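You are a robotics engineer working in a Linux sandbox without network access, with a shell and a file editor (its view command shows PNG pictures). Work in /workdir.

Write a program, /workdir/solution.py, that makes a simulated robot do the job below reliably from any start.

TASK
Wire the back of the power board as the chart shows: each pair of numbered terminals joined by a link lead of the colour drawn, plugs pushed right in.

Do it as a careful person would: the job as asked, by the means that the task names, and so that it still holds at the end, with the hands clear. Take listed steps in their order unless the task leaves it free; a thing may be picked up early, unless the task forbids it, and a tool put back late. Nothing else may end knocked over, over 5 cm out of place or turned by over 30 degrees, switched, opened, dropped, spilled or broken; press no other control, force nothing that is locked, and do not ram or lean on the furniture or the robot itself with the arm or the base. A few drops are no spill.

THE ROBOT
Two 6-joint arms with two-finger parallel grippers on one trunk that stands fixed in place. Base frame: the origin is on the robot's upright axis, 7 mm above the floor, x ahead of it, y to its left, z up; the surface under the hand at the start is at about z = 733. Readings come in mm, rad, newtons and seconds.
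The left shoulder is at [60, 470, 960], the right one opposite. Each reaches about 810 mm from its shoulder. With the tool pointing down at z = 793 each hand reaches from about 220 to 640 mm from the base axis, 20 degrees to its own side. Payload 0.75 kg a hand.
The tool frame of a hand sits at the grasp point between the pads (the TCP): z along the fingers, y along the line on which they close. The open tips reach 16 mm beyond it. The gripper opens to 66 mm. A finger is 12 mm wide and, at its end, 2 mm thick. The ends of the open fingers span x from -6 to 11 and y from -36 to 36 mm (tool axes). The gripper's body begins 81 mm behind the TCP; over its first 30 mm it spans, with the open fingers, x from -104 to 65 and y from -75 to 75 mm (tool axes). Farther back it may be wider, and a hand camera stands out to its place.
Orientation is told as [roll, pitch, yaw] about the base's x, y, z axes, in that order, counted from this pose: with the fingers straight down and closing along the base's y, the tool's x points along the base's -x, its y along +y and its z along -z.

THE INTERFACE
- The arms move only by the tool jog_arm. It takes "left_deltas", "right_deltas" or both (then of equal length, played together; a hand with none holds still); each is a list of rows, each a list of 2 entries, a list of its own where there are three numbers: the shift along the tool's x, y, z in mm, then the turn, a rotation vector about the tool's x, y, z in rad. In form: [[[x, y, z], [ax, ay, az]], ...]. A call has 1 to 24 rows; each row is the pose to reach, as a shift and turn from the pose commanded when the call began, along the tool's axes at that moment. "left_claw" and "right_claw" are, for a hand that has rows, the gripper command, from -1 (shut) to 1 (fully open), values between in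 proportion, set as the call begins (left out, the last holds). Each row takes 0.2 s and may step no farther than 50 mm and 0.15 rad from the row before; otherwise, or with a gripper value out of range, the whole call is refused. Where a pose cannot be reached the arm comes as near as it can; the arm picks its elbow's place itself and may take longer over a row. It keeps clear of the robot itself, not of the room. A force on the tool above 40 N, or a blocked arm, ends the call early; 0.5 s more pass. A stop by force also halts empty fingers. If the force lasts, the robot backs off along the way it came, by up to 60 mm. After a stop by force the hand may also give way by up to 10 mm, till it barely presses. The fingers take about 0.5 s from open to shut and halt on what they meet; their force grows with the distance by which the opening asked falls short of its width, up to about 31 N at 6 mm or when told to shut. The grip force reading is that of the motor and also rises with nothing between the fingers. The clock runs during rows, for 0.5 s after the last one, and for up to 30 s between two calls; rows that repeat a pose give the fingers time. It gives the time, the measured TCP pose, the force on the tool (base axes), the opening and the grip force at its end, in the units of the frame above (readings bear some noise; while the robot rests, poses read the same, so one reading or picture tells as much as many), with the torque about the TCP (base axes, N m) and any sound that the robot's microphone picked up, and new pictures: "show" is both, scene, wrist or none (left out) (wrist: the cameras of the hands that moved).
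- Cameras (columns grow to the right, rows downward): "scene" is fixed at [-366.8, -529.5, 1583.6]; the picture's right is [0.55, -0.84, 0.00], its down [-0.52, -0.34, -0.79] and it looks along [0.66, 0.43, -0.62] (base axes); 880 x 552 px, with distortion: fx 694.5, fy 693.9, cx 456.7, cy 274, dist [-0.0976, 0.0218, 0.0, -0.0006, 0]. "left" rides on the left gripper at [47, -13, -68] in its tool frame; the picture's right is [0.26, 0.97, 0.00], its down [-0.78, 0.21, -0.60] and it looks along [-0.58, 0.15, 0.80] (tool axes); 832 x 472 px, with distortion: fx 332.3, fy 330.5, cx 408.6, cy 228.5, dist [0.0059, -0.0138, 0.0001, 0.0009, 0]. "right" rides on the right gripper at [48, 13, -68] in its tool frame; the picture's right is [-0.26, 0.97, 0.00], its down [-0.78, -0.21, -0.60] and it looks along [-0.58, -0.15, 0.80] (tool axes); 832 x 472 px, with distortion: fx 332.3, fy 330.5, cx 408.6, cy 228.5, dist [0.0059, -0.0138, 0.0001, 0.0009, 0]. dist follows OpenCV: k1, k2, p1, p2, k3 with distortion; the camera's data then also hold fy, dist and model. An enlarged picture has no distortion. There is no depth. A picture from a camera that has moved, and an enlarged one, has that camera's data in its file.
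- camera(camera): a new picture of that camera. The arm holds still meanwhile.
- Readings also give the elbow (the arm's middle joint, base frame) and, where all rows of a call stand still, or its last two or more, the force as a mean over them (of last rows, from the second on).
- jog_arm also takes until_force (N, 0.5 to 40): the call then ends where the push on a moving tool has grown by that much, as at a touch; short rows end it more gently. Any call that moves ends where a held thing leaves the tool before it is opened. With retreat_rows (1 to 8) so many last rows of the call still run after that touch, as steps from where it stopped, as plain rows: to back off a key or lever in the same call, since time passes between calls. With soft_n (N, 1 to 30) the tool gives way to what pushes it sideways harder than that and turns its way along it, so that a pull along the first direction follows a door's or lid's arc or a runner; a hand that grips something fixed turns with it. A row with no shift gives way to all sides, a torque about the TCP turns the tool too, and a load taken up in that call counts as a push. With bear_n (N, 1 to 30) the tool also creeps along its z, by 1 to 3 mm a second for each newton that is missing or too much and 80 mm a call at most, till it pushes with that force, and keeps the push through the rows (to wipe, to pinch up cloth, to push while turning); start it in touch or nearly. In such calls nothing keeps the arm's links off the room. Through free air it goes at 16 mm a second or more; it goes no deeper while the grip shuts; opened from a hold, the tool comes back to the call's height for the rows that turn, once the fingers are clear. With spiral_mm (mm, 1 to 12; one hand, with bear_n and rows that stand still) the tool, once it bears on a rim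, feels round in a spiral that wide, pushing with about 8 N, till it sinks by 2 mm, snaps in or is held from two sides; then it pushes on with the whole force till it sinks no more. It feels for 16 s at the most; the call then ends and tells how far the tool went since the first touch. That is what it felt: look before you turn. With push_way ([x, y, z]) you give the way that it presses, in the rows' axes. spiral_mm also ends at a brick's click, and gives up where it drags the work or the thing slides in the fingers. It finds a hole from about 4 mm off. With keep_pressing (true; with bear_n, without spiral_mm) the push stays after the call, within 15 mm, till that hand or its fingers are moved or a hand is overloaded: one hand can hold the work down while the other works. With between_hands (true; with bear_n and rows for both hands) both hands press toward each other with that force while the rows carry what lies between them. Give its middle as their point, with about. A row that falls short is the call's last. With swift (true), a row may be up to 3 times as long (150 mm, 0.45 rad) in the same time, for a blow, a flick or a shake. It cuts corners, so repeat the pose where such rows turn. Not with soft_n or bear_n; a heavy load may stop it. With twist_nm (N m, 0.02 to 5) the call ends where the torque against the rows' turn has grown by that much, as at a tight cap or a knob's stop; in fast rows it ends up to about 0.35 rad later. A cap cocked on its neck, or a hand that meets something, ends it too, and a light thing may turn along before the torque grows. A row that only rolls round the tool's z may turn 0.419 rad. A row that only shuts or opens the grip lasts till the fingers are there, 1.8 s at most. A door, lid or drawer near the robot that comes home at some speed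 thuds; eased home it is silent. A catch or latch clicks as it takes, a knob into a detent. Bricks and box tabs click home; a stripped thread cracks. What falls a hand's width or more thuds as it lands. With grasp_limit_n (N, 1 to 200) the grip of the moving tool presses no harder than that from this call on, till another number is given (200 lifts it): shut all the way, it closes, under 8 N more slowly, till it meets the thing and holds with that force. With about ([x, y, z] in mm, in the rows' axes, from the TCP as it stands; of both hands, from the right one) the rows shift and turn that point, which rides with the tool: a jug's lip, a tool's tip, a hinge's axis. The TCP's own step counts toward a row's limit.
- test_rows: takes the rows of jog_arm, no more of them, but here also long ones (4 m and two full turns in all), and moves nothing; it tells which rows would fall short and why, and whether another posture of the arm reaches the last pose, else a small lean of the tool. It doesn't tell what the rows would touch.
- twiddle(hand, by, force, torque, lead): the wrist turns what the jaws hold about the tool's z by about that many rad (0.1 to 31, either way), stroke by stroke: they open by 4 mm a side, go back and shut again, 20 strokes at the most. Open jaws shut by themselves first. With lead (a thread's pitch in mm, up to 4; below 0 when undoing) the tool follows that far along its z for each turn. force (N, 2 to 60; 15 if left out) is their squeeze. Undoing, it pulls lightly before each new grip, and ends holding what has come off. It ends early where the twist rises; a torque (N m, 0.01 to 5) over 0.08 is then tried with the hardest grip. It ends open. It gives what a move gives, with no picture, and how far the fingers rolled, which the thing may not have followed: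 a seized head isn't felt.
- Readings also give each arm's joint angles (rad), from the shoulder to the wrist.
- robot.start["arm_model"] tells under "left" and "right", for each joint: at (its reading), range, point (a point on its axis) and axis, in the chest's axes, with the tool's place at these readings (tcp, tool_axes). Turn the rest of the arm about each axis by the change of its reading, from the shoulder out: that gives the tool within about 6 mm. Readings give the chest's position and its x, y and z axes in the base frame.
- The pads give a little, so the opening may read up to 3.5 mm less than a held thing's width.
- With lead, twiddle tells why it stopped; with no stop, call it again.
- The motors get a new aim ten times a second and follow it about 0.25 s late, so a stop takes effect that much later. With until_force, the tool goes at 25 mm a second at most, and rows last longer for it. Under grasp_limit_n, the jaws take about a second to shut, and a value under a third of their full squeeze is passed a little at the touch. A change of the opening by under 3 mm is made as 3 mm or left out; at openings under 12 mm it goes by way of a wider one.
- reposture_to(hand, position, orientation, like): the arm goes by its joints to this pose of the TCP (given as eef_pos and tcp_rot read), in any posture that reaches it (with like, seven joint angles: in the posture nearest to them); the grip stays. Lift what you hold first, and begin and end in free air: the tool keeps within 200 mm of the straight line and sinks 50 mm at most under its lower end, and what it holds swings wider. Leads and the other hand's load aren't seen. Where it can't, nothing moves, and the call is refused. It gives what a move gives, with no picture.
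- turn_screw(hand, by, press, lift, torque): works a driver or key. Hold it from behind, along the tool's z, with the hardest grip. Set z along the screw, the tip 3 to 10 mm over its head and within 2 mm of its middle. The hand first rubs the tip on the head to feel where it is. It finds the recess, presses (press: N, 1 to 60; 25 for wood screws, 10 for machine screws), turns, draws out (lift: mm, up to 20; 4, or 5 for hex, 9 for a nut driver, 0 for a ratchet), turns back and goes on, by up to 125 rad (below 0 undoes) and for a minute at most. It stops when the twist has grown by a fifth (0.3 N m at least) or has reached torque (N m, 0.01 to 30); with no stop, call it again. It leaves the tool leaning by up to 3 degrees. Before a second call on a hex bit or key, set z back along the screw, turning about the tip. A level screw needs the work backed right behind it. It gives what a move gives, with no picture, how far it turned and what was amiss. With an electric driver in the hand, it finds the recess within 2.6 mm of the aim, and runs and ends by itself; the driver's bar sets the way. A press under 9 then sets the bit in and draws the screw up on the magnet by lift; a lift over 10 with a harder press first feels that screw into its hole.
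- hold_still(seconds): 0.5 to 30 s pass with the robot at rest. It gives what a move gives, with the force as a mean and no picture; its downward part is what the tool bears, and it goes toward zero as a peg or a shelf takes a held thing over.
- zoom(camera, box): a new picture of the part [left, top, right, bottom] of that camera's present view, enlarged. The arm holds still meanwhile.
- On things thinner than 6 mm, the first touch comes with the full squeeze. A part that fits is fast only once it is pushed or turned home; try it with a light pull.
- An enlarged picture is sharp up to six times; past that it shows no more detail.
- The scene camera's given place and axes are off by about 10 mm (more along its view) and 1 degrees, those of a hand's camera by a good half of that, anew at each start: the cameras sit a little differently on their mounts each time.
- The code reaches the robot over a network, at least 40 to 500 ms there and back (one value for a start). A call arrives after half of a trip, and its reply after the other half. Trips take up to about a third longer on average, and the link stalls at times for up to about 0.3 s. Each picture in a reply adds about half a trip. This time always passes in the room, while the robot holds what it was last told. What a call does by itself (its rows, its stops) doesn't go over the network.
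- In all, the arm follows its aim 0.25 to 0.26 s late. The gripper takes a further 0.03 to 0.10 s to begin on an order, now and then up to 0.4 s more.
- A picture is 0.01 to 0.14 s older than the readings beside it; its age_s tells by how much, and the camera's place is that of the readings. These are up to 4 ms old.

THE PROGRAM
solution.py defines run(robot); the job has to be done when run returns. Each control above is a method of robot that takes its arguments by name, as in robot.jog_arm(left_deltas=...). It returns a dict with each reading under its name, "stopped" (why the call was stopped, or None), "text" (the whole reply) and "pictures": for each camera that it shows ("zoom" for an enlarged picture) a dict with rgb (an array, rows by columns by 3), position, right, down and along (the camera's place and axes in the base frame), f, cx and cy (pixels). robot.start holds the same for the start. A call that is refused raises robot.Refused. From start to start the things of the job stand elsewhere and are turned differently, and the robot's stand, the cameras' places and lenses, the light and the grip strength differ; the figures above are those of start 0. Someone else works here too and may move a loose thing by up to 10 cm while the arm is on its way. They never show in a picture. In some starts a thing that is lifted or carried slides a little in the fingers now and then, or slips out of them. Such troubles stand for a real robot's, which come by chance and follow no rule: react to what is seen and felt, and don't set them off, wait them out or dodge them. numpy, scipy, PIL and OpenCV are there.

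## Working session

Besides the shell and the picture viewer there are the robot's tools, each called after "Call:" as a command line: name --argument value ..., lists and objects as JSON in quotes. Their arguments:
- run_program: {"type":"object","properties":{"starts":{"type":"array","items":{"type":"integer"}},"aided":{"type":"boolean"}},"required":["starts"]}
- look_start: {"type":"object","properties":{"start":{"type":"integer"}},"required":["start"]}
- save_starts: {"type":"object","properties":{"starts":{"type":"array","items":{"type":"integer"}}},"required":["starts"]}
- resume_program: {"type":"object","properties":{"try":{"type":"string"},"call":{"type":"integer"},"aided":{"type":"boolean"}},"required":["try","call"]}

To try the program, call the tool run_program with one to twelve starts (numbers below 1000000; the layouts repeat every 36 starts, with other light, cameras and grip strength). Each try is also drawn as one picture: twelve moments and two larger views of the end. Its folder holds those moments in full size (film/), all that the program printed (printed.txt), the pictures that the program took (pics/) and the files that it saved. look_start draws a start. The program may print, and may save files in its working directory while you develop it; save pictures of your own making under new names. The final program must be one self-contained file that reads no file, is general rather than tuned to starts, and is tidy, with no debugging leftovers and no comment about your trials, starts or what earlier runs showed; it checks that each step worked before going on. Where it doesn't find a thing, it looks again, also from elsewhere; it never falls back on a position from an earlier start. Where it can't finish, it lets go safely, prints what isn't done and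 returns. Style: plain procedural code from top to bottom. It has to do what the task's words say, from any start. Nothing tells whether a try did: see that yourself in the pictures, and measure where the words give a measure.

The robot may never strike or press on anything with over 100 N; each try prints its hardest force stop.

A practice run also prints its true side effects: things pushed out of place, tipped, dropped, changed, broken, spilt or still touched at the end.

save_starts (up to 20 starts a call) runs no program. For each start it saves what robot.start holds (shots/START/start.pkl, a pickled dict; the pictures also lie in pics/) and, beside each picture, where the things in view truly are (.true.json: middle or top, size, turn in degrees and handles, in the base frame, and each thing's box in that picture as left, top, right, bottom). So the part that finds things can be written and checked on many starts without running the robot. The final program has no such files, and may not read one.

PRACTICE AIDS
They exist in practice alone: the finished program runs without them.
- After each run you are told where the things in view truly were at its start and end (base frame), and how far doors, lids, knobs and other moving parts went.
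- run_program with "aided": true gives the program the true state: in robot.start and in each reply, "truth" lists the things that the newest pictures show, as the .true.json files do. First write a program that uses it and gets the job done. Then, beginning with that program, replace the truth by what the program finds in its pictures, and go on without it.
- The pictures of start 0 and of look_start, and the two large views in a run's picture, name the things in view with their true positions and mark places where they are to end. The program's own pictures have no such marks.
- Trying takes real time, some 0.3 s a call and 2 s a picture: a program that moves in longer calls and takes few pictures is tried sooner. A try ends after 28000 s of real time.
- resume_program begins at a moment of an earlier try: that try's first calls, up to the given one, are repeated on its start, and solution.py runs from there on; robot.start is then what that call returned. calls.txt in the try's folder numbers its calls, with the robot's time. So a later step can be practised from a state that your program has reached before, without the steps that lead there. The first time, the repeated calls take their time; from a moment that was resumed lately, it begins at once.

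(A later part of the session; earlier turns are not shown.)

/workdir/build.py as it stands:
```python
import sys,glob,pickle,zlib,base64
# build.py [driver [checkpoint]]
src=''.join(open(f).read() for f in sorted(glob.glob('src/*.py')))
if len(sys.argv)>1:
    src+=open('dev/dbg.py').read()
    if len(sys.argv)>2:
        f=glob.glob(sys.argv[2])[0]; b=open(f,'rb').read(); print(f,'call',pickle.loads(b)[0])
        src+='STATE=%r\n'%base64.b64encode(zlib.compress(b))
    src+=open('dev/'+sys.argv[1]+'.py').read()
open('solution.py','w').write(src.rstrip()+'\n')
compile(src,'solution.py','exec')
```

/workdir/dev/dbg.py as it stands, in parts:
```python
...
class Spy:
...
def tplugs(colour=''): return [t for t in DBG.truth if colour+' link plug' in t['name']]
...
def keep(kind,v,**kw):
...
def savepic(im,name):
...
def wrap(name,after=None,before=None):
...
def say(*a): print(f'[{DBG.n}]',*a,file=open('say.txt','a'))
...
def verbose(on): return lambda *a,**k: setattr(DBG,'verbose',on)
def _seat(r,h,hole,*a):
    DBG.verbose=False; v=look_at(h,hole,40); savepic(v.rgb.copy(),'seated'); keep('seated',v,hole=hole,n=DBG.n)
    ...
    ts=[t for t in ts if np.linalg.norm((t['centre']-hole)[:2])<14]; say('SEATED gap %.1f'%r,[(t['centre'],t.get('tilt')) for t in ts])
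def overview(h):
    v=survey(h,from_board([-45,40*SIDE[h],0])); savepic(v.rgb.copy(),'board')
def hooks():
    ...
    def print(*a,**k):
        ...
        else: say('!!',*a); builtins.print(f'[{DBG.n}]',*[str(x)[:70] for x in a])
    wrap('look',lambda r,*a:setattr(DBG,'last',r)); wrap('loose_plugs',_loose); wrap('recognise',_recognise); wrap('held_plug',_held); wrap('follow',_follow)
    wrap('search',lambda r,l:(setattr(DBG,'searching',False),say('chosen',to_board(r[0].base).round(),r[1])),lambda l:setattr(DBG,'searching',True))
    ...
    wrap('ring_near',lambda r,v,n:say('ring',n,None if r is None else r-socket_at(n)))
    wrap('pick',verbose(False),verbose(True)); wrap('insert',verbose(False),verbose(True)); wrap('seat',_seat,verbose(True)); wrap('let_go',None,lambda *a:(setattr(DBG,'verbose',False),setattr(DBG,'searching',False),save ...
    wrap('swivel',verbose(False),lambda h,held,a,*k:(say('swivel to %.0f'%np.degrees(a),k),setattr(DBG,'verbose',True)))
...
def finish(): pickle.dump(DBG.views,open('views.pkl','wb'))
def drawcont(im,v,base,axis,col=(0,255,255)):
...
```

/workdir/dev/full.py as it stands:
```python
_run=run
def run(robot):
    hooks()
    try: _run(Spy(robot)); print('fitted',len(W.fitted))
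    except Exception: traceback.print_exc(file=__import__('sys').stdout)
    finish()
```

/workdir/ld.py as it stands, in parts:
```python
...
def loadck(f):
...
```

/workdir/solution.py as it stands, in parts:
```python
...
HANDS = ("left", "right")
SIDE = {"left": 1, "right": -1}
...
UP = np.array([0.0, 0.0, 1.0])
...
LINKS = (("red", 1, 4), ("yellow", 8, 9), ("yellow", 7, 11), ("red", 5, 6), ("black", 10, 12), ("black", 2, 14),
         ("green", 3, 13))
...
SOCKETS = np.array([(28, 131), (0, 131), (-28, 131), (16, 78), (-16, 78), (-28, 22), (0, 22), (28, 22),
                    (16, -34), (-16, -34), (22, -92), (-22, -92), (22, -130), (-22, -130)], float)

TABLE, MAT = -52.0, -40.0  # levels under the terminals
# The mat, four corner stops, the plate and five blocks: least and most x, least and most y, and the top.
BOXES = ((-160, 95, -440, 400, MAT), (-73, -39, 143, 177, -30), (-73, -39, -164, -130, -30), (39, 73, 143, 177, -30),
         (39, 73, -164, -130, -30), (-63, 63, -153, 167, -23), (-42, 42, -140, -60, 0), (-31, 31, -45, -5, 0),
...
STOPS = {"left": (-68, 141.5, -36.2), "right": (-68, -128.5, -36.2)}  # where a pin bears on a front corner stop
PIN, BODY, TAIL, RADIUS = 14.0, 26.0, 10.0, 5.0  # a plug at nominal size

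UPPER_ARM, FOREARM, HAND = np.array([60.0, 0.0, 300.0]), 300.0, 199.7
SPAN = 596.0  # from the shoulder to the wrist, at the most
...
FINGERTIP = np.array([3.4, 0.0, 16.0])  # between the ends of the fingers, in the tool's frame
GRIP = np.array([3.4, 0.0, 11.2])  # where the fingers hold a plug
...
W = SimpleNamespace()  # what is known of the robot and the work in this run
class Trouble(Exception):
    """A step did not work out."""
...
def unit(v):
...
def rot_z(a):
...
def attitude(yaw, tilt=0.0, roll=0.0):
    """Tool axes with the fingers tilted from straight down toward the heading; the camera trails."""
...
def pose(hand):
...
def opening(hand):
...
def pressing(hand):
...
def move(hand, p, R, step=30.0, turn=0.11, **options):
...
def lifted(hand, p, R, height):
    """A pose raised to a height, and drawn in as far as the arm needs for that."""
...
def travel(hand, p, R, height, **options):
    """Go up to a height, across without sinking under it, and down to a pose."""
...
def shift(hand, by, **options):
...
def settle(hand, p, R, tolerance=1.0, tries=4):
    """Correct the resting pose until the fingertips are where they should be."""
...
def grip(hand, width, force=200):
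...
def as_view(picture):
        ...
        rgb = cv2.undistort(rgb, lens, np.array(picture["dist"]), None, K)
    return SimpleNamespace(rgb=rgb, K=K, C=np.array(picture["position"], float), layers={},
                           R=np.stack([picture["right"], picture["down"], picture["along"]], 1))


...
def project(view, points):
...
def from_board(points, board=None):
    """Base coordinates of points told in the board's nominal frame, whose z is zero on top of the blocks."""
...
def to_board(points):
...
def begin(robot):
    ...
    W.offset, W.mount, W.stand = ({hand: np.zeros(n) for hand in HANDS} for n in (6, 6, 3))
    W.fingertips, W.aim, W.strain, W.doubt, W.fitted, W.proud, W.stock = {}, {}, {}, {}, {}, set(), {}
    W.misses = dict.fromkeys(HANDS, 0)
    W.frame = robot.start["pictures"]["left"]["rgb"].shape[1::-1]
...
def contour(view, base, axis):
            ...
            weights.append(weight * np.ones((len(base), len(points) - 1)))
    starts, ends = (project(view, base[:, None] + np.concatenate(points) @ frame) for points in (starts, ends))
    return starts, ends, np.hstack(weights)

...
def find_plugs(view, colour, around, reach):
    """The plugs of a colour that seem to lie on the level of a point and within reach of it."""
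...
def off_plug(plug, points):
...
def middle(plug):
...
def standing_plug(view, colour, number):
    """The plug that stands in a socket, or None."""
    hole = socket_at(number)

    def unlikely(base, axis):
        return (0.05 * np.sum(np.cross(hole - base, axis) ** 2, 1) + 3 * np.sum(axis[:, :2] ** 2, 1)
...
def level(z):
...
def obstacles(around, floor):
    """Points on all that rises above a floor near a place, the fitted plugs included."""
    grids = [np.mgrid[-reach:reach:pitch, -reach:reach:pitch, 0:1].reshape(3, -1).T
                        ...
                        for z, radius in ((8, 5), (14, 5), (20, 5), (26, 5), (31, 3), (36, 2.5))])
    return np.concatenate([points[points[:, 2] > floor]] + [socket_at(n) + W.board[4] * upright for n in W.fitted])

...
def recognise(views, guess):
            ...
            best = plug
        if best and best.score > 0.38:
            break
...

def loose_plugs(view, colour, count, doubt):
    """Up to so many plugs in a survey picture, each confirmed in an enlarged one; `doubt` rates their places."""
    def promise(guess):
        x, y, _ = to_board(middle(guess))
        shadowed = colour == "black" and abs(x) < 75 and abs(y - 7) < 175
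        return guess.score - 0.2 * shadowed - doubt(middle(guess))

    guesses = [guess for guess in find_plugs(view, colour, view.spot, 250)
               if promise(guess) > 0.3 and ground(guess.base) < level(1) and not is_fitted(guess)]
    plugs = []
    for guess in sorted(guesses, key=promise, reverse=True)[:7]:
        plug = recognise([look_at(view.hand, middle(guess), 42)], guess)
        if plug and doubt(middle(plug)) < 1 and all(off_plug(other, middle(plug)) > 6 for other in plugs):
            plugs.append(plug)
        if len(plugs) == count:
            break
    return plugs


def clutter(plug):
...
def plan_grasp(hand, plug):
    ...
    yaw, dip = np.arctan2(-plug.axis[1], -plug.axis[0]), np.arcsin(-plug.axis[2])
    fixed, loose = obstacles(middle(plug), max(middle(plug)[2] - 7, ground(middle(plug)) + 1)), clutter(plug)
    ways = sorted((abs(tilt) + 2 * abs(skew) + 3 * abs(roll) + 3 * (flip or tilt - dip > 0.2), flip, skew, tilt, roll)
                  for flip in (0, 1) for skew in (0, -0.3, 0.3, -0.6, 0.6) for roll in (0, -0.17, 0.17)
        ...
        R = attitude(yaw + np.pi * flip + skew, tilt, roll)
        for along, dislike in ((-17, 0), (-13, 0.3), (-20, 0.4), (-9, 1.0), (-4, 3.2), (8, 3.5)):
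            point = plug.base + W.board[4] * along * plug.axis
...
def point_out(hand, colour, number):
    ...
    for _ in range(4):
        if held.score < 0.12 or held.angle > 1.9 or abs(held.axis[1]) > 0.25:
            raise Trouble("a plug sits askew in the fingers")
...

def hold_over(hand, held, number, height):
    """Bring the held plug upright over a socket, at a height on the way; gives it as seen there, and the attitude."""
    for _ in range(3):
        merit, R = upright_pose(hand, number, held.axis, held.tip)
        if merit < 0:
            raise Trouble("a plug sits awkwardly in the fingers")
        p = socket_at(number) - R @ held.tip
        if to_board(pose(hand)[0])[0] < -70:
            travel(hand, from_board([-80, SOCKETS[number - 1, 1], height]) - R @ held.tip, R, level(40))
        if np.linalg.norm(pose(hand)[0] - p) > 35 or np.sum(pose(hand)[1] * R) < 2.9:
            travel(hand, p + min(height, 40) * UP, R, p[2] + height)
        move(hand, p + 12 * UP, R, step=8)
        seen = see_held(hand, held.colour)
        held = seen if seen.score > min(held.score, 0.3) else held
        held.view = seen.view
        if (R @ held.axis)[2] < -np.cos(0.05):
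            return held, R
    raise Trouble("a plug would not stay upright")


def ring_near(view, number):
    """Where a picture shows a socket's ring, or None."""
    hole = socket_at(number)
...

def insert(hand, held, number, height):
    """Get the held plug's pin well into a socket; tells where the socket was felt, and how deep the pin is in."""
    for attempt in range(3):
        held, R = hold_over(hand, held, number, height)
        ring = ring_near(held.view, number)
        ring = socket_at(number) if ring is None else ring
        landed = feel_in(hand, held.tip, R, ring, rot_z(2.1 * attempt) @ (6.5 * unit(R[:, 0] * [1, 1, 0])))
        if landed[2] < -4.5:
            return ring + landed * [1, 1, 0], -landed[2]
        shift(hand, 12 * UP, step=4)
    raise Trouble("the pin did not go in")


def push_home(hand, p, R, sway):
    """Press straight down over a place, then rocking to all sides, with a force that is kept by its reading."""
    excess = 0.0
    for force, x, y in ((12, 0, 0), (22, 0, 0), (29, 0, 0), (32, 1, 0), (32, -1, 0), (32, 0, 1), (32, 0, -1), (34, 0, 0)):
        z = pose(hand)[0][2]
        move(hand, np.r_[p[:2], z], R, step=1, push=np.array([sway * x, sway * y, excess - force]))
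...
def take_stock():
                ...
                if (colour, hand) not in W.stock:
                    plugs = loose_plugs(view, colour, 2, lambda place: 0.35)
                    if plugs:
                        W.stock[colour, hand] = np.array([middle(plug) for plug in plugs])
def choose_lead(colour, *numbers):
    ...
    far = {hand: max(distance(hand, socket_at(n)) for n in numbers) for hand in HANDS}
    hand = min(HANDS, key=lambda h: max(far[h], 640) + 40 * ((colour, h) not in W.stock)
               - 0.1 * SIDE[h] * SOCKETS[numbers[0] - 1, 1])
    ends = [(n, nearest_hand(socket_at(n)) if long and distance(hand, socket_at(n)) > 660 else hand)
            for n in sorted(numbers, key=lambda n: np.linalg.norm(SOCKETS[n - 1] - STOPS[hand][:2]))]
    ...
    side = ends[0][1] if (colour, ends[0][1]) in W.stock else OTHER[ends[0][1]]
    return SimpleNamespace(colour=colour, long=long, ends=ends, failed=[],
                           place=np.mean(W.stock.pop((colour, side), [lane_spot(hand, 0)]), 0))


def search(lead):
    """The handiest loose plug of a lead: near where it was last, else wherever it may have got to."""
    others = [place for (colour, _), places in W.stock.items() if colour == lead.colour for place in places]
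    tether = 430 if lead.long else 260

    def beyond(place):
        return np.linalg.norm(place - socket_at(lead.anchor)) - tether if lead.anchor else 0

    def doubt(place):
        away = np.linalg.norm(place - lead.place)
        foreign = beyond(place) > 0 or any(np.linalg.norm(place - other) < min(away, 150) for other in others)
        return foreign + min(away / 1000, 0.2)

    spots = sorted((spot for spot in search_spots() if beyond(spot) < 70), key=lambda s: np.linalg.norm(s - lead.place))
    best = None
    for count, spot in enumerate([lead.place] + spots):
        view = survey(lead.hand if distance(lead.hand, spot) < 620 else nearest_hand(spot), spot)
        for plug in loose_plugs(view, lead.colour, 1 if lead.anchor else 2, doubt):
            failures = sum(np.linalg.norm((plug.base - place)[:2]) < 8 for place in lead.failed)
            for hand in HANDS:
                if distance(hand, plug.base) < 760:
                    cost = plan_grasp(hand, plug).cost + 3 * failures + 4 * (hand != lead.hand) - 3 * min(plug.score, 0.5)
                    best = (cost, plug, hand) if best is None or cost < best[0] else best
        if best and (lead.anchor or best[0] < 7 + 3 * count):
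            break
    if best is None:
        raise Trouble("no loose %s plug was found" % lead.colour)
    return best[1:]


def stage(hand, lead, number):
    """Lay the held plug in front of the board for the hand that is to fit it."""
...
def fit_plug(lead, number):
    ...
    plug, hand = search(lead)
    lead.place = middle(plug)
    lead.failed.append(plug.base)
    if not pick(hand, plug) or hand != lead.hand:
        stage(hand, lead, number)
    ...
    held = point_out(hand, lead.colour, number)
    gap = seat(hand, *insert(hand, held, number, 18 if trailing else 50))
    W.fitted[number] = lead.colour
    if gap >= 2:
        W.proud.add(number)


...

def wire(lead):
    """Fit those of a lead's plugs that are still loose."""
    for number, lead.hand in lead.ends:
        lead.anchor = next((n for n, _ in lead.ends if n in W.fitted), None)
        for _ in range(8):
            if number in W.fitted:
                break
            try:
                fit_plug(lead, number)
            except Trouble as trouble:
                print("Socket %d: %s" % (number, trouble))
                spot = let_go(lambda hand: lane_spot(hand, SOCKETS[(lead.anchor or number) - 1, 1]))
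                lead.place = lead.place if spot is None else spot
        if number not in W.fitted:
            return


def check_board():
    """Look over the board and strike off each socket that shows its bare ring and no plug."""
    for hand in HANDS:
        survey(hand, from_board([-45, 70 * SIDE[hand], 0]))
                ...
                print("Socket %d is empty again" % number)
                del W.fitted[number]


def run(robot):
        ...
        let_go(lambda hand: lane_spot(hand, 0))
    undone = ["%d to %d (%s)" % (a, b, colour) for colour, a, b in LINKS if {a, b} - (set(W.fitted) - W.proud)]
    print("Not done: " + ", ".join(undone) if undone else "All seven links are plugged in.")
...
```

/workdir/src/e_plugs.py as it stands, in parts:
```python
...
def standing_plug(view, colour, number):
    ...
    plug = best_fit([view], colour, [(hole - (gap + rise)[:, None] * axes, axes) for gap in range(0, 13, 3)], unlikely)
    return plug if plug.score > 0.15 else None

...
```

View /workdir/tmp/m.png

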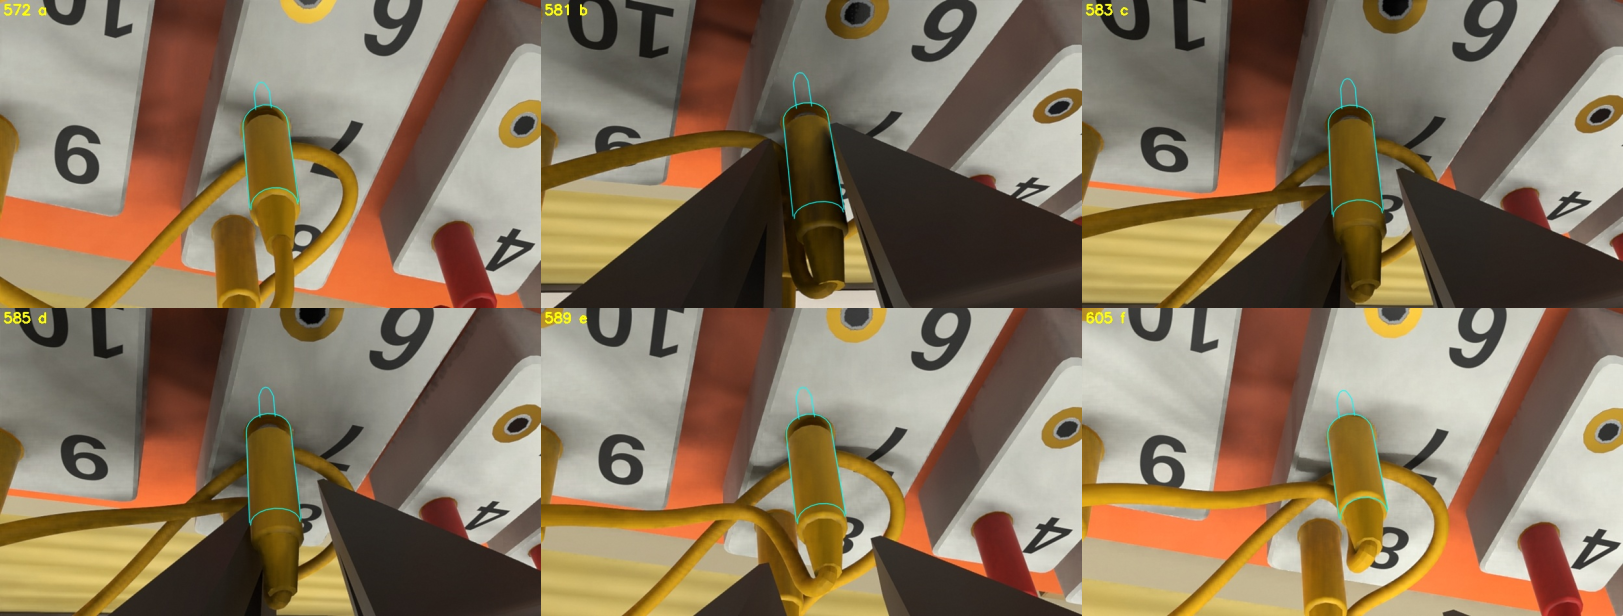

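```bash
cd /workdir && cat > ed.py <<'E'
def sub(f,a,b):
    f='src/'+f+'.py' if '/' not in f else f
    s=open(f).read(); assert s.count(a)==1,(f,a,s.count(a)); open(f,'w').write(s.replace(a,b))
def func(f,name,new):
    f='src/'+f+'.py'; s=open(f).read(); i=s.index('def %s('%name); j=s.find('\n\n\n',i); j=len(s) if j<0 else j
    open(f,'w').write(s[:i]+new.strip('\n')+s[j:])
E
python3 - <<'E'
from ed import *
sub('d_board','layers={},\n','layers={}, floor=0,\n')
sub('e_plugs','''    starts, ends = (project(view, base[:, None] + np.concatenate(points) @ frame) for points in (starts, ends))
    return starts, ends, np.hstack(weights)''','''    starts, ends = (base[:, None] + np.concatenate(points) @ frame for points in (starts, ends))
    return project(view, starts), project(view, ends), np.hstack(weights) * (ends[..., 2] > view.floor)''')
sub('e_plugs','''    hole = socket_at(number)

    def unlikely''','''    hole, view.floor = socket_at(number), level(10)

    def unlikely''')
sub('f_room','''the fitted plugs included."""''','''with the fitted plugs but for one at that very place."""''')
sub('f_room','''    return np.concatenate([points[points[:, 2] > floor]] + [socket_at(n) + W.board[4] * upright for n in W.fitted])''',
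'''    plugs = [socket_at(n) + W.board[4] * upright for n in W.fitted if np.linalg.norm(socket_at(n) - around) > 7]
    return np.concatenate([points[points[:, 2] > floor]] + plugs)''')
func('g_pick','loose_plugs','''
def loose_plugs(view, colour, count, doubt):
    """Plugs in a survey picture, confirmed in enlarged ones till so many are sure; `doubt` rates their places."""
    def promise(guess):
        x, y, _ = to_board(middle(guess))
        shadowed = colour == "black" and abs(x) < 75 and abs(y - 7) < 175
        return guess.score - 0.2 * shadowed - (x < TABLE_EDGE) - doubt(middle(guess))

    guesses = [guess for guess in find_plugs(view, colour, view.spot, 250)
               if promise(guess) > 0.2 and ground(guess.base) < level(1) and not is_fitted(guess)]
    plugs = []
    for guess in sorted(guesses, key=promise, reverse=True)[:7]:
        plug = recognise([look_at(view.hand, middle(guess), 42)], guess)
        if plug and doubt(middle(plug)) < 1 and all(off_plug(other, middle(plug)) > 6 for other in plugs):
            plugs.append(plug)
        if sum(plug.score > SURE for plug in plugs) == count:
            break
    return plugs
''')
sub('g_pick','best.score > 0.38','best.score > SURE')
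sub('a_head','TABLE, MAT = -52.0, -40.0  # levels under the terminals\n','TABLE, MAT = -52.0, -40.0  # levels under the terminals\nTABLE_EDGE = -230.0\n')
sub('a_head','# a plug at nominal size\n','# a plug at nominal size\nSURE = 0.38  # the score over which a plug in a picture is beyond doubt\n')
sub('g_pick','''    fixed, loose = obstacles(middle(plug), max(middle(plug)[2] - 7, ground(middle(plug)) + 1)), clutter(plug)
''','''    floor = max(min(middle(plug)[2], level(MAT + 2)) - 1, middle(plug)[2] - 7, ground(middle(plug)) + 1)
    fixed, loose = obstacles(middle(plug), floor), clutter(plug)
''')
sub('g_pick','(-9, 1.0)','(-9, 1.5)')
sub('h_fit','''held.angle > 1.9 or abs(held.axis[1]) > 0.25:''','''held.angle > 1.9 or abs(held.axis[1]) > 0.25 or (held.base - GRIP) @ held.axis < 5:''')
func('h_fit','hold_over','''
def hold_over(hand, held, number, height):
    """Bring the held plug upright over a socket, at a height on the way; gives it as seen there, and the attitude."""
    axis = held.axis
    for allowed in (0.05, 0.06, 0.1):
        merit, R = upright_pose(hand, number, axis, held.tip)
        if merit < 0:
            raise Trouble("a plug sits awkwardly in the fingers")
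        p = socket_at(number) - R @ held.tip
        if to_board(pose(hand)[0])[0] < -70:
            travel(hand, from_board([-80, SOCKETS[number - 1, 1], height]) - R @ held.tip, R, level(40))
        if np.linalg.norm(pose(hand)[0] - p) > 35 or np.sum(pose(hand)[1] * R) < 2.9:
            travel(hand, p + min(height, 40) * UP, R, p[2] + height)
        move(hand, p + 12 * UP, R, step=8)
        seen = see_held(hand, held.colour)
        held = seen if seen.score > min(held.score, 0.3) else held
        held.view = seen.view
        if held.axis @ axis > np.cos(allowed):
            return held, R
        axis = unit(held.axis + axis) if held.axis @ axis > np.cos(0.1) else held.axis
    raise Trouble("a plug would not stay upright")
''')
func('h_fit','insert','''
def insert(hand, held, number, height):
    """Get the held plug's pin well into a socket.

    Tells where the socket was felt, how far the plug stands out, and the way to a cord that lies close by.
    """
    for attempt in range(3):
        held, R = hold_over(hand, held, number, height)
        ring = ring_near(held.view, number)
        ring = socket_at(number) if ring is None else ring
        cord = cord_across(held.view, ring)
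        beside = unit(R[:, 0] * [1, 1, 0]) if cord is None else -cord
        landed = feel_in(hand, held.tip, R, ring, 6.5 * rot_z(2.1 * attempt) @ beside)
        if landed[2] < -4.5:
            return ring + landed * [1, 1, 0], W.board[4] * PIN + landed[2], cord
        shift(hand, 12 * UP, step=4)
    raise Trouble("the pin did not go in")
''')
func('h_fit','press','''
def press(hand, R, hole, gap, sway):
    """Take a plug that stands in its socket by the tail and push it home; tells how far it still stands out."""
    scale, lean = W.board[4], -R[2, 0]
    edge = FINGERTIP + [3.5 * lean, 0, 0]
    p = hole + (scale * BODY + gap + 2 + (5.1 - 3.5 * lean) * lean) * UP - R @ edge
    for _ in range(4):
        grip(hand, 15)
        move(hand, p, R, step=6)
        settle(hand, p, R, 1.0, 3)
        grip(hand, 0)
        if 3.2 < opening(hand) / scale < 7.4:
            break
        p = p + (5 * UP if opening(hand) > 5 else 4 * R[:, 2])
    else:
        raise Trouble("a plug's tail could not be taken")
    push_home(hand, p, R, sway)
    # The tail tapers, so the opening tells how far above the plug's body the fingertips hold it.
    tips = pose(hand)[0] + pose(hand)[1] @ edge
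    gap = tips[2] - hole[2] - scale * BODY - 2.7 * (6.6 * scale - opening(hand)) - lean
    if not -3.5 < gap < scale * PIN or not 3.2 < opening(hand) / scale < 7.4:
        raise Trouble("the fingers slid off a plug's tail")
    return gap


def rake(hand, R, hole, way):
    """Draw the open fingertips along the block past a plug, to push out a cord that is caught under it."""
    ahead, fixed = unit(-R[:, 0] * [1, 1, 0]), obstacles(hole, level(5))
    p = hole - 5.1 * R[2, 0] * UP - R @ FINGERTIP - 13 * (1 - abs(way @ ahead)) * ahead
    start, end = (next((p + far * way for far in fars if clearance(fixed, p + far * way, R, 13) > -1), p)
                  for fars in ((-6, -4, -2), (11, 8, 5, 3)))
    if clearance(fixed, start, R, 13) < -3:
        return False
    grip(hand, 17)
    move(hand, start + 26 * UP, R, step=5)
    move(hand, start, R, step=3, push=-2 * UP)
    grip(hand, 13)
    move(hand, end, R, step=2, push=2 * way)
    move(hand, p + 26 * UP, R, step=4, push=0 * UP, width=17)
    return True


def seat(hand, number, hole, gap, cord):
    """Push a plug that stands in its socket right in, raking from under it a cord that keeps it out."""
    R, allowed = pose(hand)[1], 1.6 if cord is None else 1.0
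    ways = [rot_z(turn * np.pi / 2) @ unit(-R[:, 0] * [1, 1, 0]) for turn in (0, 2, 1, 3)]
    gap = press(hand, R, hole, gap, 3)
    if gap > allowed:
        again = press(hand, R, hole, gap, 6)
        gap = again if again < gap - 1.5 else (gap + again) / 2
    for way in ways if cord is None else sorted(ways, key=lambda way: -way @ cord):
        if gap > allowed and rake(hand, R, hole, way):
            again = press(hand, R, hole, gap, 5)
            gap = again if again < gap - 1.5 else (gap + again) / 2
    (W.home if gap <= allowed else W.proud).add(number)
    grip(hand, 16)
    shift(hand, 12 * UP - 30 * R[:, 2], step=15)


def revisit(hand, number):
    """Look whether a plug stands in a socket after all, and if so seat it."""
    hole, angle = socket_at(number), best_angle(hand, number)
    axis = np.array([np.sin(angle), 0, np.cos(angle)])
    R = upright_pose(hand, number, axis, GRIP + 30 * axis)[1]
    take_turn(hand)
    travel(hand, *lifted(hand, hole - R @ (FINGERTIP + [0, 0, 20]), R, level(85)), level(100), width=30)
    for aside in (0, 18, -36):
        shift(hand, aside * R[:, 1] - abs(aside) / 3 * R[:, 2])
        view = look_at(hand, hole + 15 * UP, 32)
        plug = standing_plug(view, W.fitted[number], number)
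        if plug:
            move(hand, *lifted(hand, hole - R @ (FINGERTIP + [0, 0, 15]), R, level(72)), step=8)
            return seat(hand, number, hole, max((plug.base - hole)[2], 0) + 1, None)
        if ring_near(view, number) is not None:
            break
    del W.fitted[number]
''')
sub('d_board','''    W.fingertips, W.aim, W.strain, W.doubt, W.fitted, W.proud, W.stock = {}, {}, {}, {}, {}, set(), {}
''','''    W.fingertips, W.aim, W.strain, W.doubt, W.stock = {}, {}, {}, {}, {}
    W.fitted, W.home, W.proud = {}, set(), set()  # sockets with a plug, and those where it did or did not go right in
''')
sub('j_job','''                    plugs = loose_plugs(view, colour, 2, lambda place: 0.35)
''','''                    plugs = [plug for plug in loose_plugs(view, colour, 2, lambda place: 0.45) if plug.score > 0.3]
''')
sub('j_job','''    hand = min(HANDS, key=lambda h: max(far[h], 640) + 40 * ((colour, h) not in W.stock)
               - 0.1 * SIDE[h] * SOCKETS[numbers[0] - 1, 1])
''','''    from_stop = {hand: min(np.linalg.norm(SOCKETS[n - 1] - STOPS[hand][:2]) for n in numbers) for hand in HANDS}
    hand = min((h for h in HANDS if long or from_stop[h] < 190),
               key=lambda h: max(far[h], 640) + 40 * ((colour, h) not in W.stock) + 0.1 * from_stop[h])
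''')
func('j_job','search','''
def search(lead):
    """The handiest loose plug of a lead: near where it was last, else wherever it may have got to."""
    others = [place for (colour, _), places in W.stock.items() if colour == lead.colour for place in places]
    tether = 430 if lead.long else 260

    def beyond(place):
        return np.linalg.norm(place - socket_at(lead.anchor)) - tether if lead.anchor else 0

    def doubt(place):
        away = np.linalg.norm(place - lead.place)
        foreign = beyond(place) > 0 or any(np.linalg.norm(place - other) < min(away, 150) for other in others)
        return foreign + min(away / 1000, 0.2)

    spots = sorted((spot for spot in search_spots() if beyond(spot) < 70), key=lambda s: np.linalg.norm(s - lead.place))
    best = None
    for count, spot in enumerate([lead.place] + spots):
        view = survey(lead.hand if distance(lead.hand, spot) < 620 else nearest_hand(spot), spot)
        for plug in loose_plugs(view, lead.colour, 1 if lead.anchor and len(lead.tried) < 2 else 2, doubt):
            failures = sum(np.linalg.norm((plug.base - place)[:2]) < 8 for place in lead.tried)
            for hand in HANDS:
                if distance(hand, plug.base) < 760:
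                    cost = (plan_grasp(hand, plug).cost + 3 * failures + 4 * (hand != lead.hand)
                            + 3 * max(0.5 - plug.score, 0) + 12 * (plug.score < SURE))
                    best = (cost, plug, hand) if best is None or cost < best[0] else best
        if best and best[0] < (12 if lead.anchor else 8.5) + 3 * count:
            break
    if best is None:
        raise Trouble("no loose %s plug was found" % lead.colour)
    return best[1:]
''')
sub('j_job','failed=[],\n                           place','place')
sub('j_job','''    lead.place = middle(plug)
    lead.failed.append(plug.base)
''','''    lead.place = middle(plug) if plug.score > SURE else lead.place
    lead.tried.append(plug.base)
''')
sub('j_job','''    gap = seat(hand, *insert(hand, held, number, 18 if trailing else 50))
    W.fitted[number] = lead.colour
    if gap >= 2:
        W.proud.add(number)
''','''    W.fitted[number] = lead.colour
    seat(hand, number, *insert(hand, held, number, 18 if trailing else 50))
''')
func('j_job','wire','''
def wire(lead):
    """Fit those of a lead's plugs that are not right in yet."""
    for number, lead.hand in lead.ends:
        lead.anchor, lead.tried = next((n for n, _ in lead.ends if n != number and n in W.fitted), None), []
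        for _ in range(10):
            if number in W.home | W.proud:
                break
            try:
                if number in W.fitted:
                    revisit(lead.hand, number)
                else:
                    fit_plug(lead, number)
            except Trouble as trouble:
                print("Socket %d: %s" % (number, trouble))
                spot = let_go(lambda hand: lane_spot(hand, SOCKETS[(lead.anchor or number) - 1, 1]))
                lead.place = lead.place if spot is None else spot
        if number not in W.fitted:
            return
''')
sub('j_job','''                del W.fitted[number]
''','''                W.home.discard(number)
''')
sub('j_job','''        check_board()
''','''        check_board()
        W.proud.clear()
''')
sub('j_job','{a, b} - (set(W.fitted) - W.proud)','{a, b} - W.home')
sub('j_job','''    return SimpleNamespace(colour=colour, long=long, ends=ends, place=np.mean(W.stock.pop((colour, side), [lane_spot(hand, 0)]), 0))''',
'''    place = np.mean(W.stock.pop((colour, side), [lane_spot(hand, 0)]), 0)
    return SimpleNamespace(colour=colour, long=long, ends=ends, place=place)''')
# debugging hooks
s=open('dev/dbg.py').read(); i=s.index('def _seat('); j=s.index('def overview')
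s=s[:i]+'''def _seat(r,h,n,hole,gap,cord):
    DBG.verbose=False; v=look_at(h,hole+10*UP,36); savepic(v.rgb.copy(),'seated'); keep('seated',v,hole=hole,n=DBG.n,number=n,fitted=dict(W.fitted))
    ts=[t for t in tplugs() if np.linalg.norm((t['centre']-hole)[:2])<14]; say('SEATED',n,n in W.home,'cord',cord,[(t['centre'],t.get('tilt')) for t in ts])
def _press(r,h,R,hole,gap,sway): say('PRESS %s gap %.2f lean %.2f w %.2f d %.0f F %.1f was %.1f'%(h,r,-R[2,0],opening(h)/W.board[4],distance(h,hole),pressing(h),gap))
def final_truth():
    out={}
    for h,ns in (('left',range(1,9)),('right',range(9,15))):
        survey(h,from_board([-70,80*SIDE[h],0]))
        for n in ns:
            v=look_at(h,socket_at(n)+15*UP,20); keep('end',v,number=n,n=DBG.n); c=[l[0] for l in LINKS if n in l[1:]][0]
            ts=[t for t in tplugs(c) if np.linalg.norm((t['centre']-socket_at(n))[:2])<14]
            out[n]=ts[0]['centre'][2] if ts else None
    zs=[z for z in out.values() if z]; m=np.median(zs) if zs else 0
    print('END z',m,'odd',{n:z and z-m for n,z in out.items() if z is None or abs(z-m)>1})
'''+s[j:]
s=s.replace("wrap('pick',verbose(False),verbose(True));","wrap('press',_press); wrap('rake',lambda r,h,R,hole,w:print('rake',r)); wrap('revisit',None,lambda h,n:print('revisit',n)); wrap('standing_plug',_standing); wrap('pick',verbose(False),verbose(True));")
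s+='''def _standing(r,v,c,n):
    im=v.rgb.copy(); keep('standing',v,number=n,n=DBG.n)
    if r: drawcont(im,v,r.base,r.axis)
    savepic(im,'standing'); say('standing',n,r and '%.2f gap %.1f'%(r.score,(r.base-socket_at(n))[2]))
'''
open('dev/dbg.py','w').write(s)
open('dev/full.py','w').write('''_run=run
def run(robot):
    hooks()
    try:
        _run(Spy(robot))
        if DBG.truth: final_truth()
    except Exception: traceback.print_exc(file=__import__('sys').stdout)
    finish()
''')
E
cat > t47.py <<'E'
exec(open('hd.py').read())
for d in sorted(glob.glob('runs/'+sys.argv[1]+'*')):
    loadck(d+'/ck_*.pkl'); done=set(); rows=[]; neg=[]
    for x in pickle.load(open(d+'/views.pkl','rb')):
        if x[1]!='seated': continue
        v=x[2]; v.rgb=cv2.imdecode(v.rgb,1); v.layers={}; hole=x[4]['hole']; n=1+int(np.argmin([np.linalg.norm(socket_at(k)-hole) for k in range(1,15)])); c=[l[0] for l in LINKS if n in l[1:]][0]; done.add(n)
        pl=standing_plug(v,c,n); rows.append('%d%s '%(n,c[0])+('NONE' if pl is None else '%.2f %.1f'%(pl.score,(pl.base-socket_at(n))[2])))
        for k in range(1,15):
            if k not in done and np.linalg.norm(socket_at(k)-hole)<46:
                for cc in {c,'black'}:
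                    pl=standing_plug(v,cc,k); neg.append('-' if pl is None else '%d%s %.2f'%(k,cc[0],pl.score))
    print(d,' | '.join(rows),'\n  neg',' '.join(neg))
E
OMP_NUM_THREADS=1 python3 t47.py 031_start2; python3 build.py full; python3 -m pyflakes solution.py 2>&1 | head
```

```text
runs/031_start2 4r 0.56 -0.7 | 1r 0.64 0.9 | 9y 0.56 -0.5 | 8y 0.46 -2.0 | 11y 0.49 -0.7 | 7y 0.42 -0.8 | 6r 0.60 -0.8 | 5r 0.61 -0.3 | 12b 0.51 -1.9 | 10b 0.45 -1.5 | 3g 0.39 3.6 | 13g 0.43 3.1 
  neg - - - - - - - - - - - - - - - - 2b 0.16 - -
python3.13: No module named pyflakes
```

```bash
cd /workdir && sed -i 's/return plug if plug.score > 0.15 else None/return plug if plug.score > 0.18 else None/' src/e_plugs.py && python3 build.py full && df -h /workdir | tail -1 && du -sh runs
```

```text
/dev/vda        252G  3.5G   78G   5% /
1.7G	runs
```

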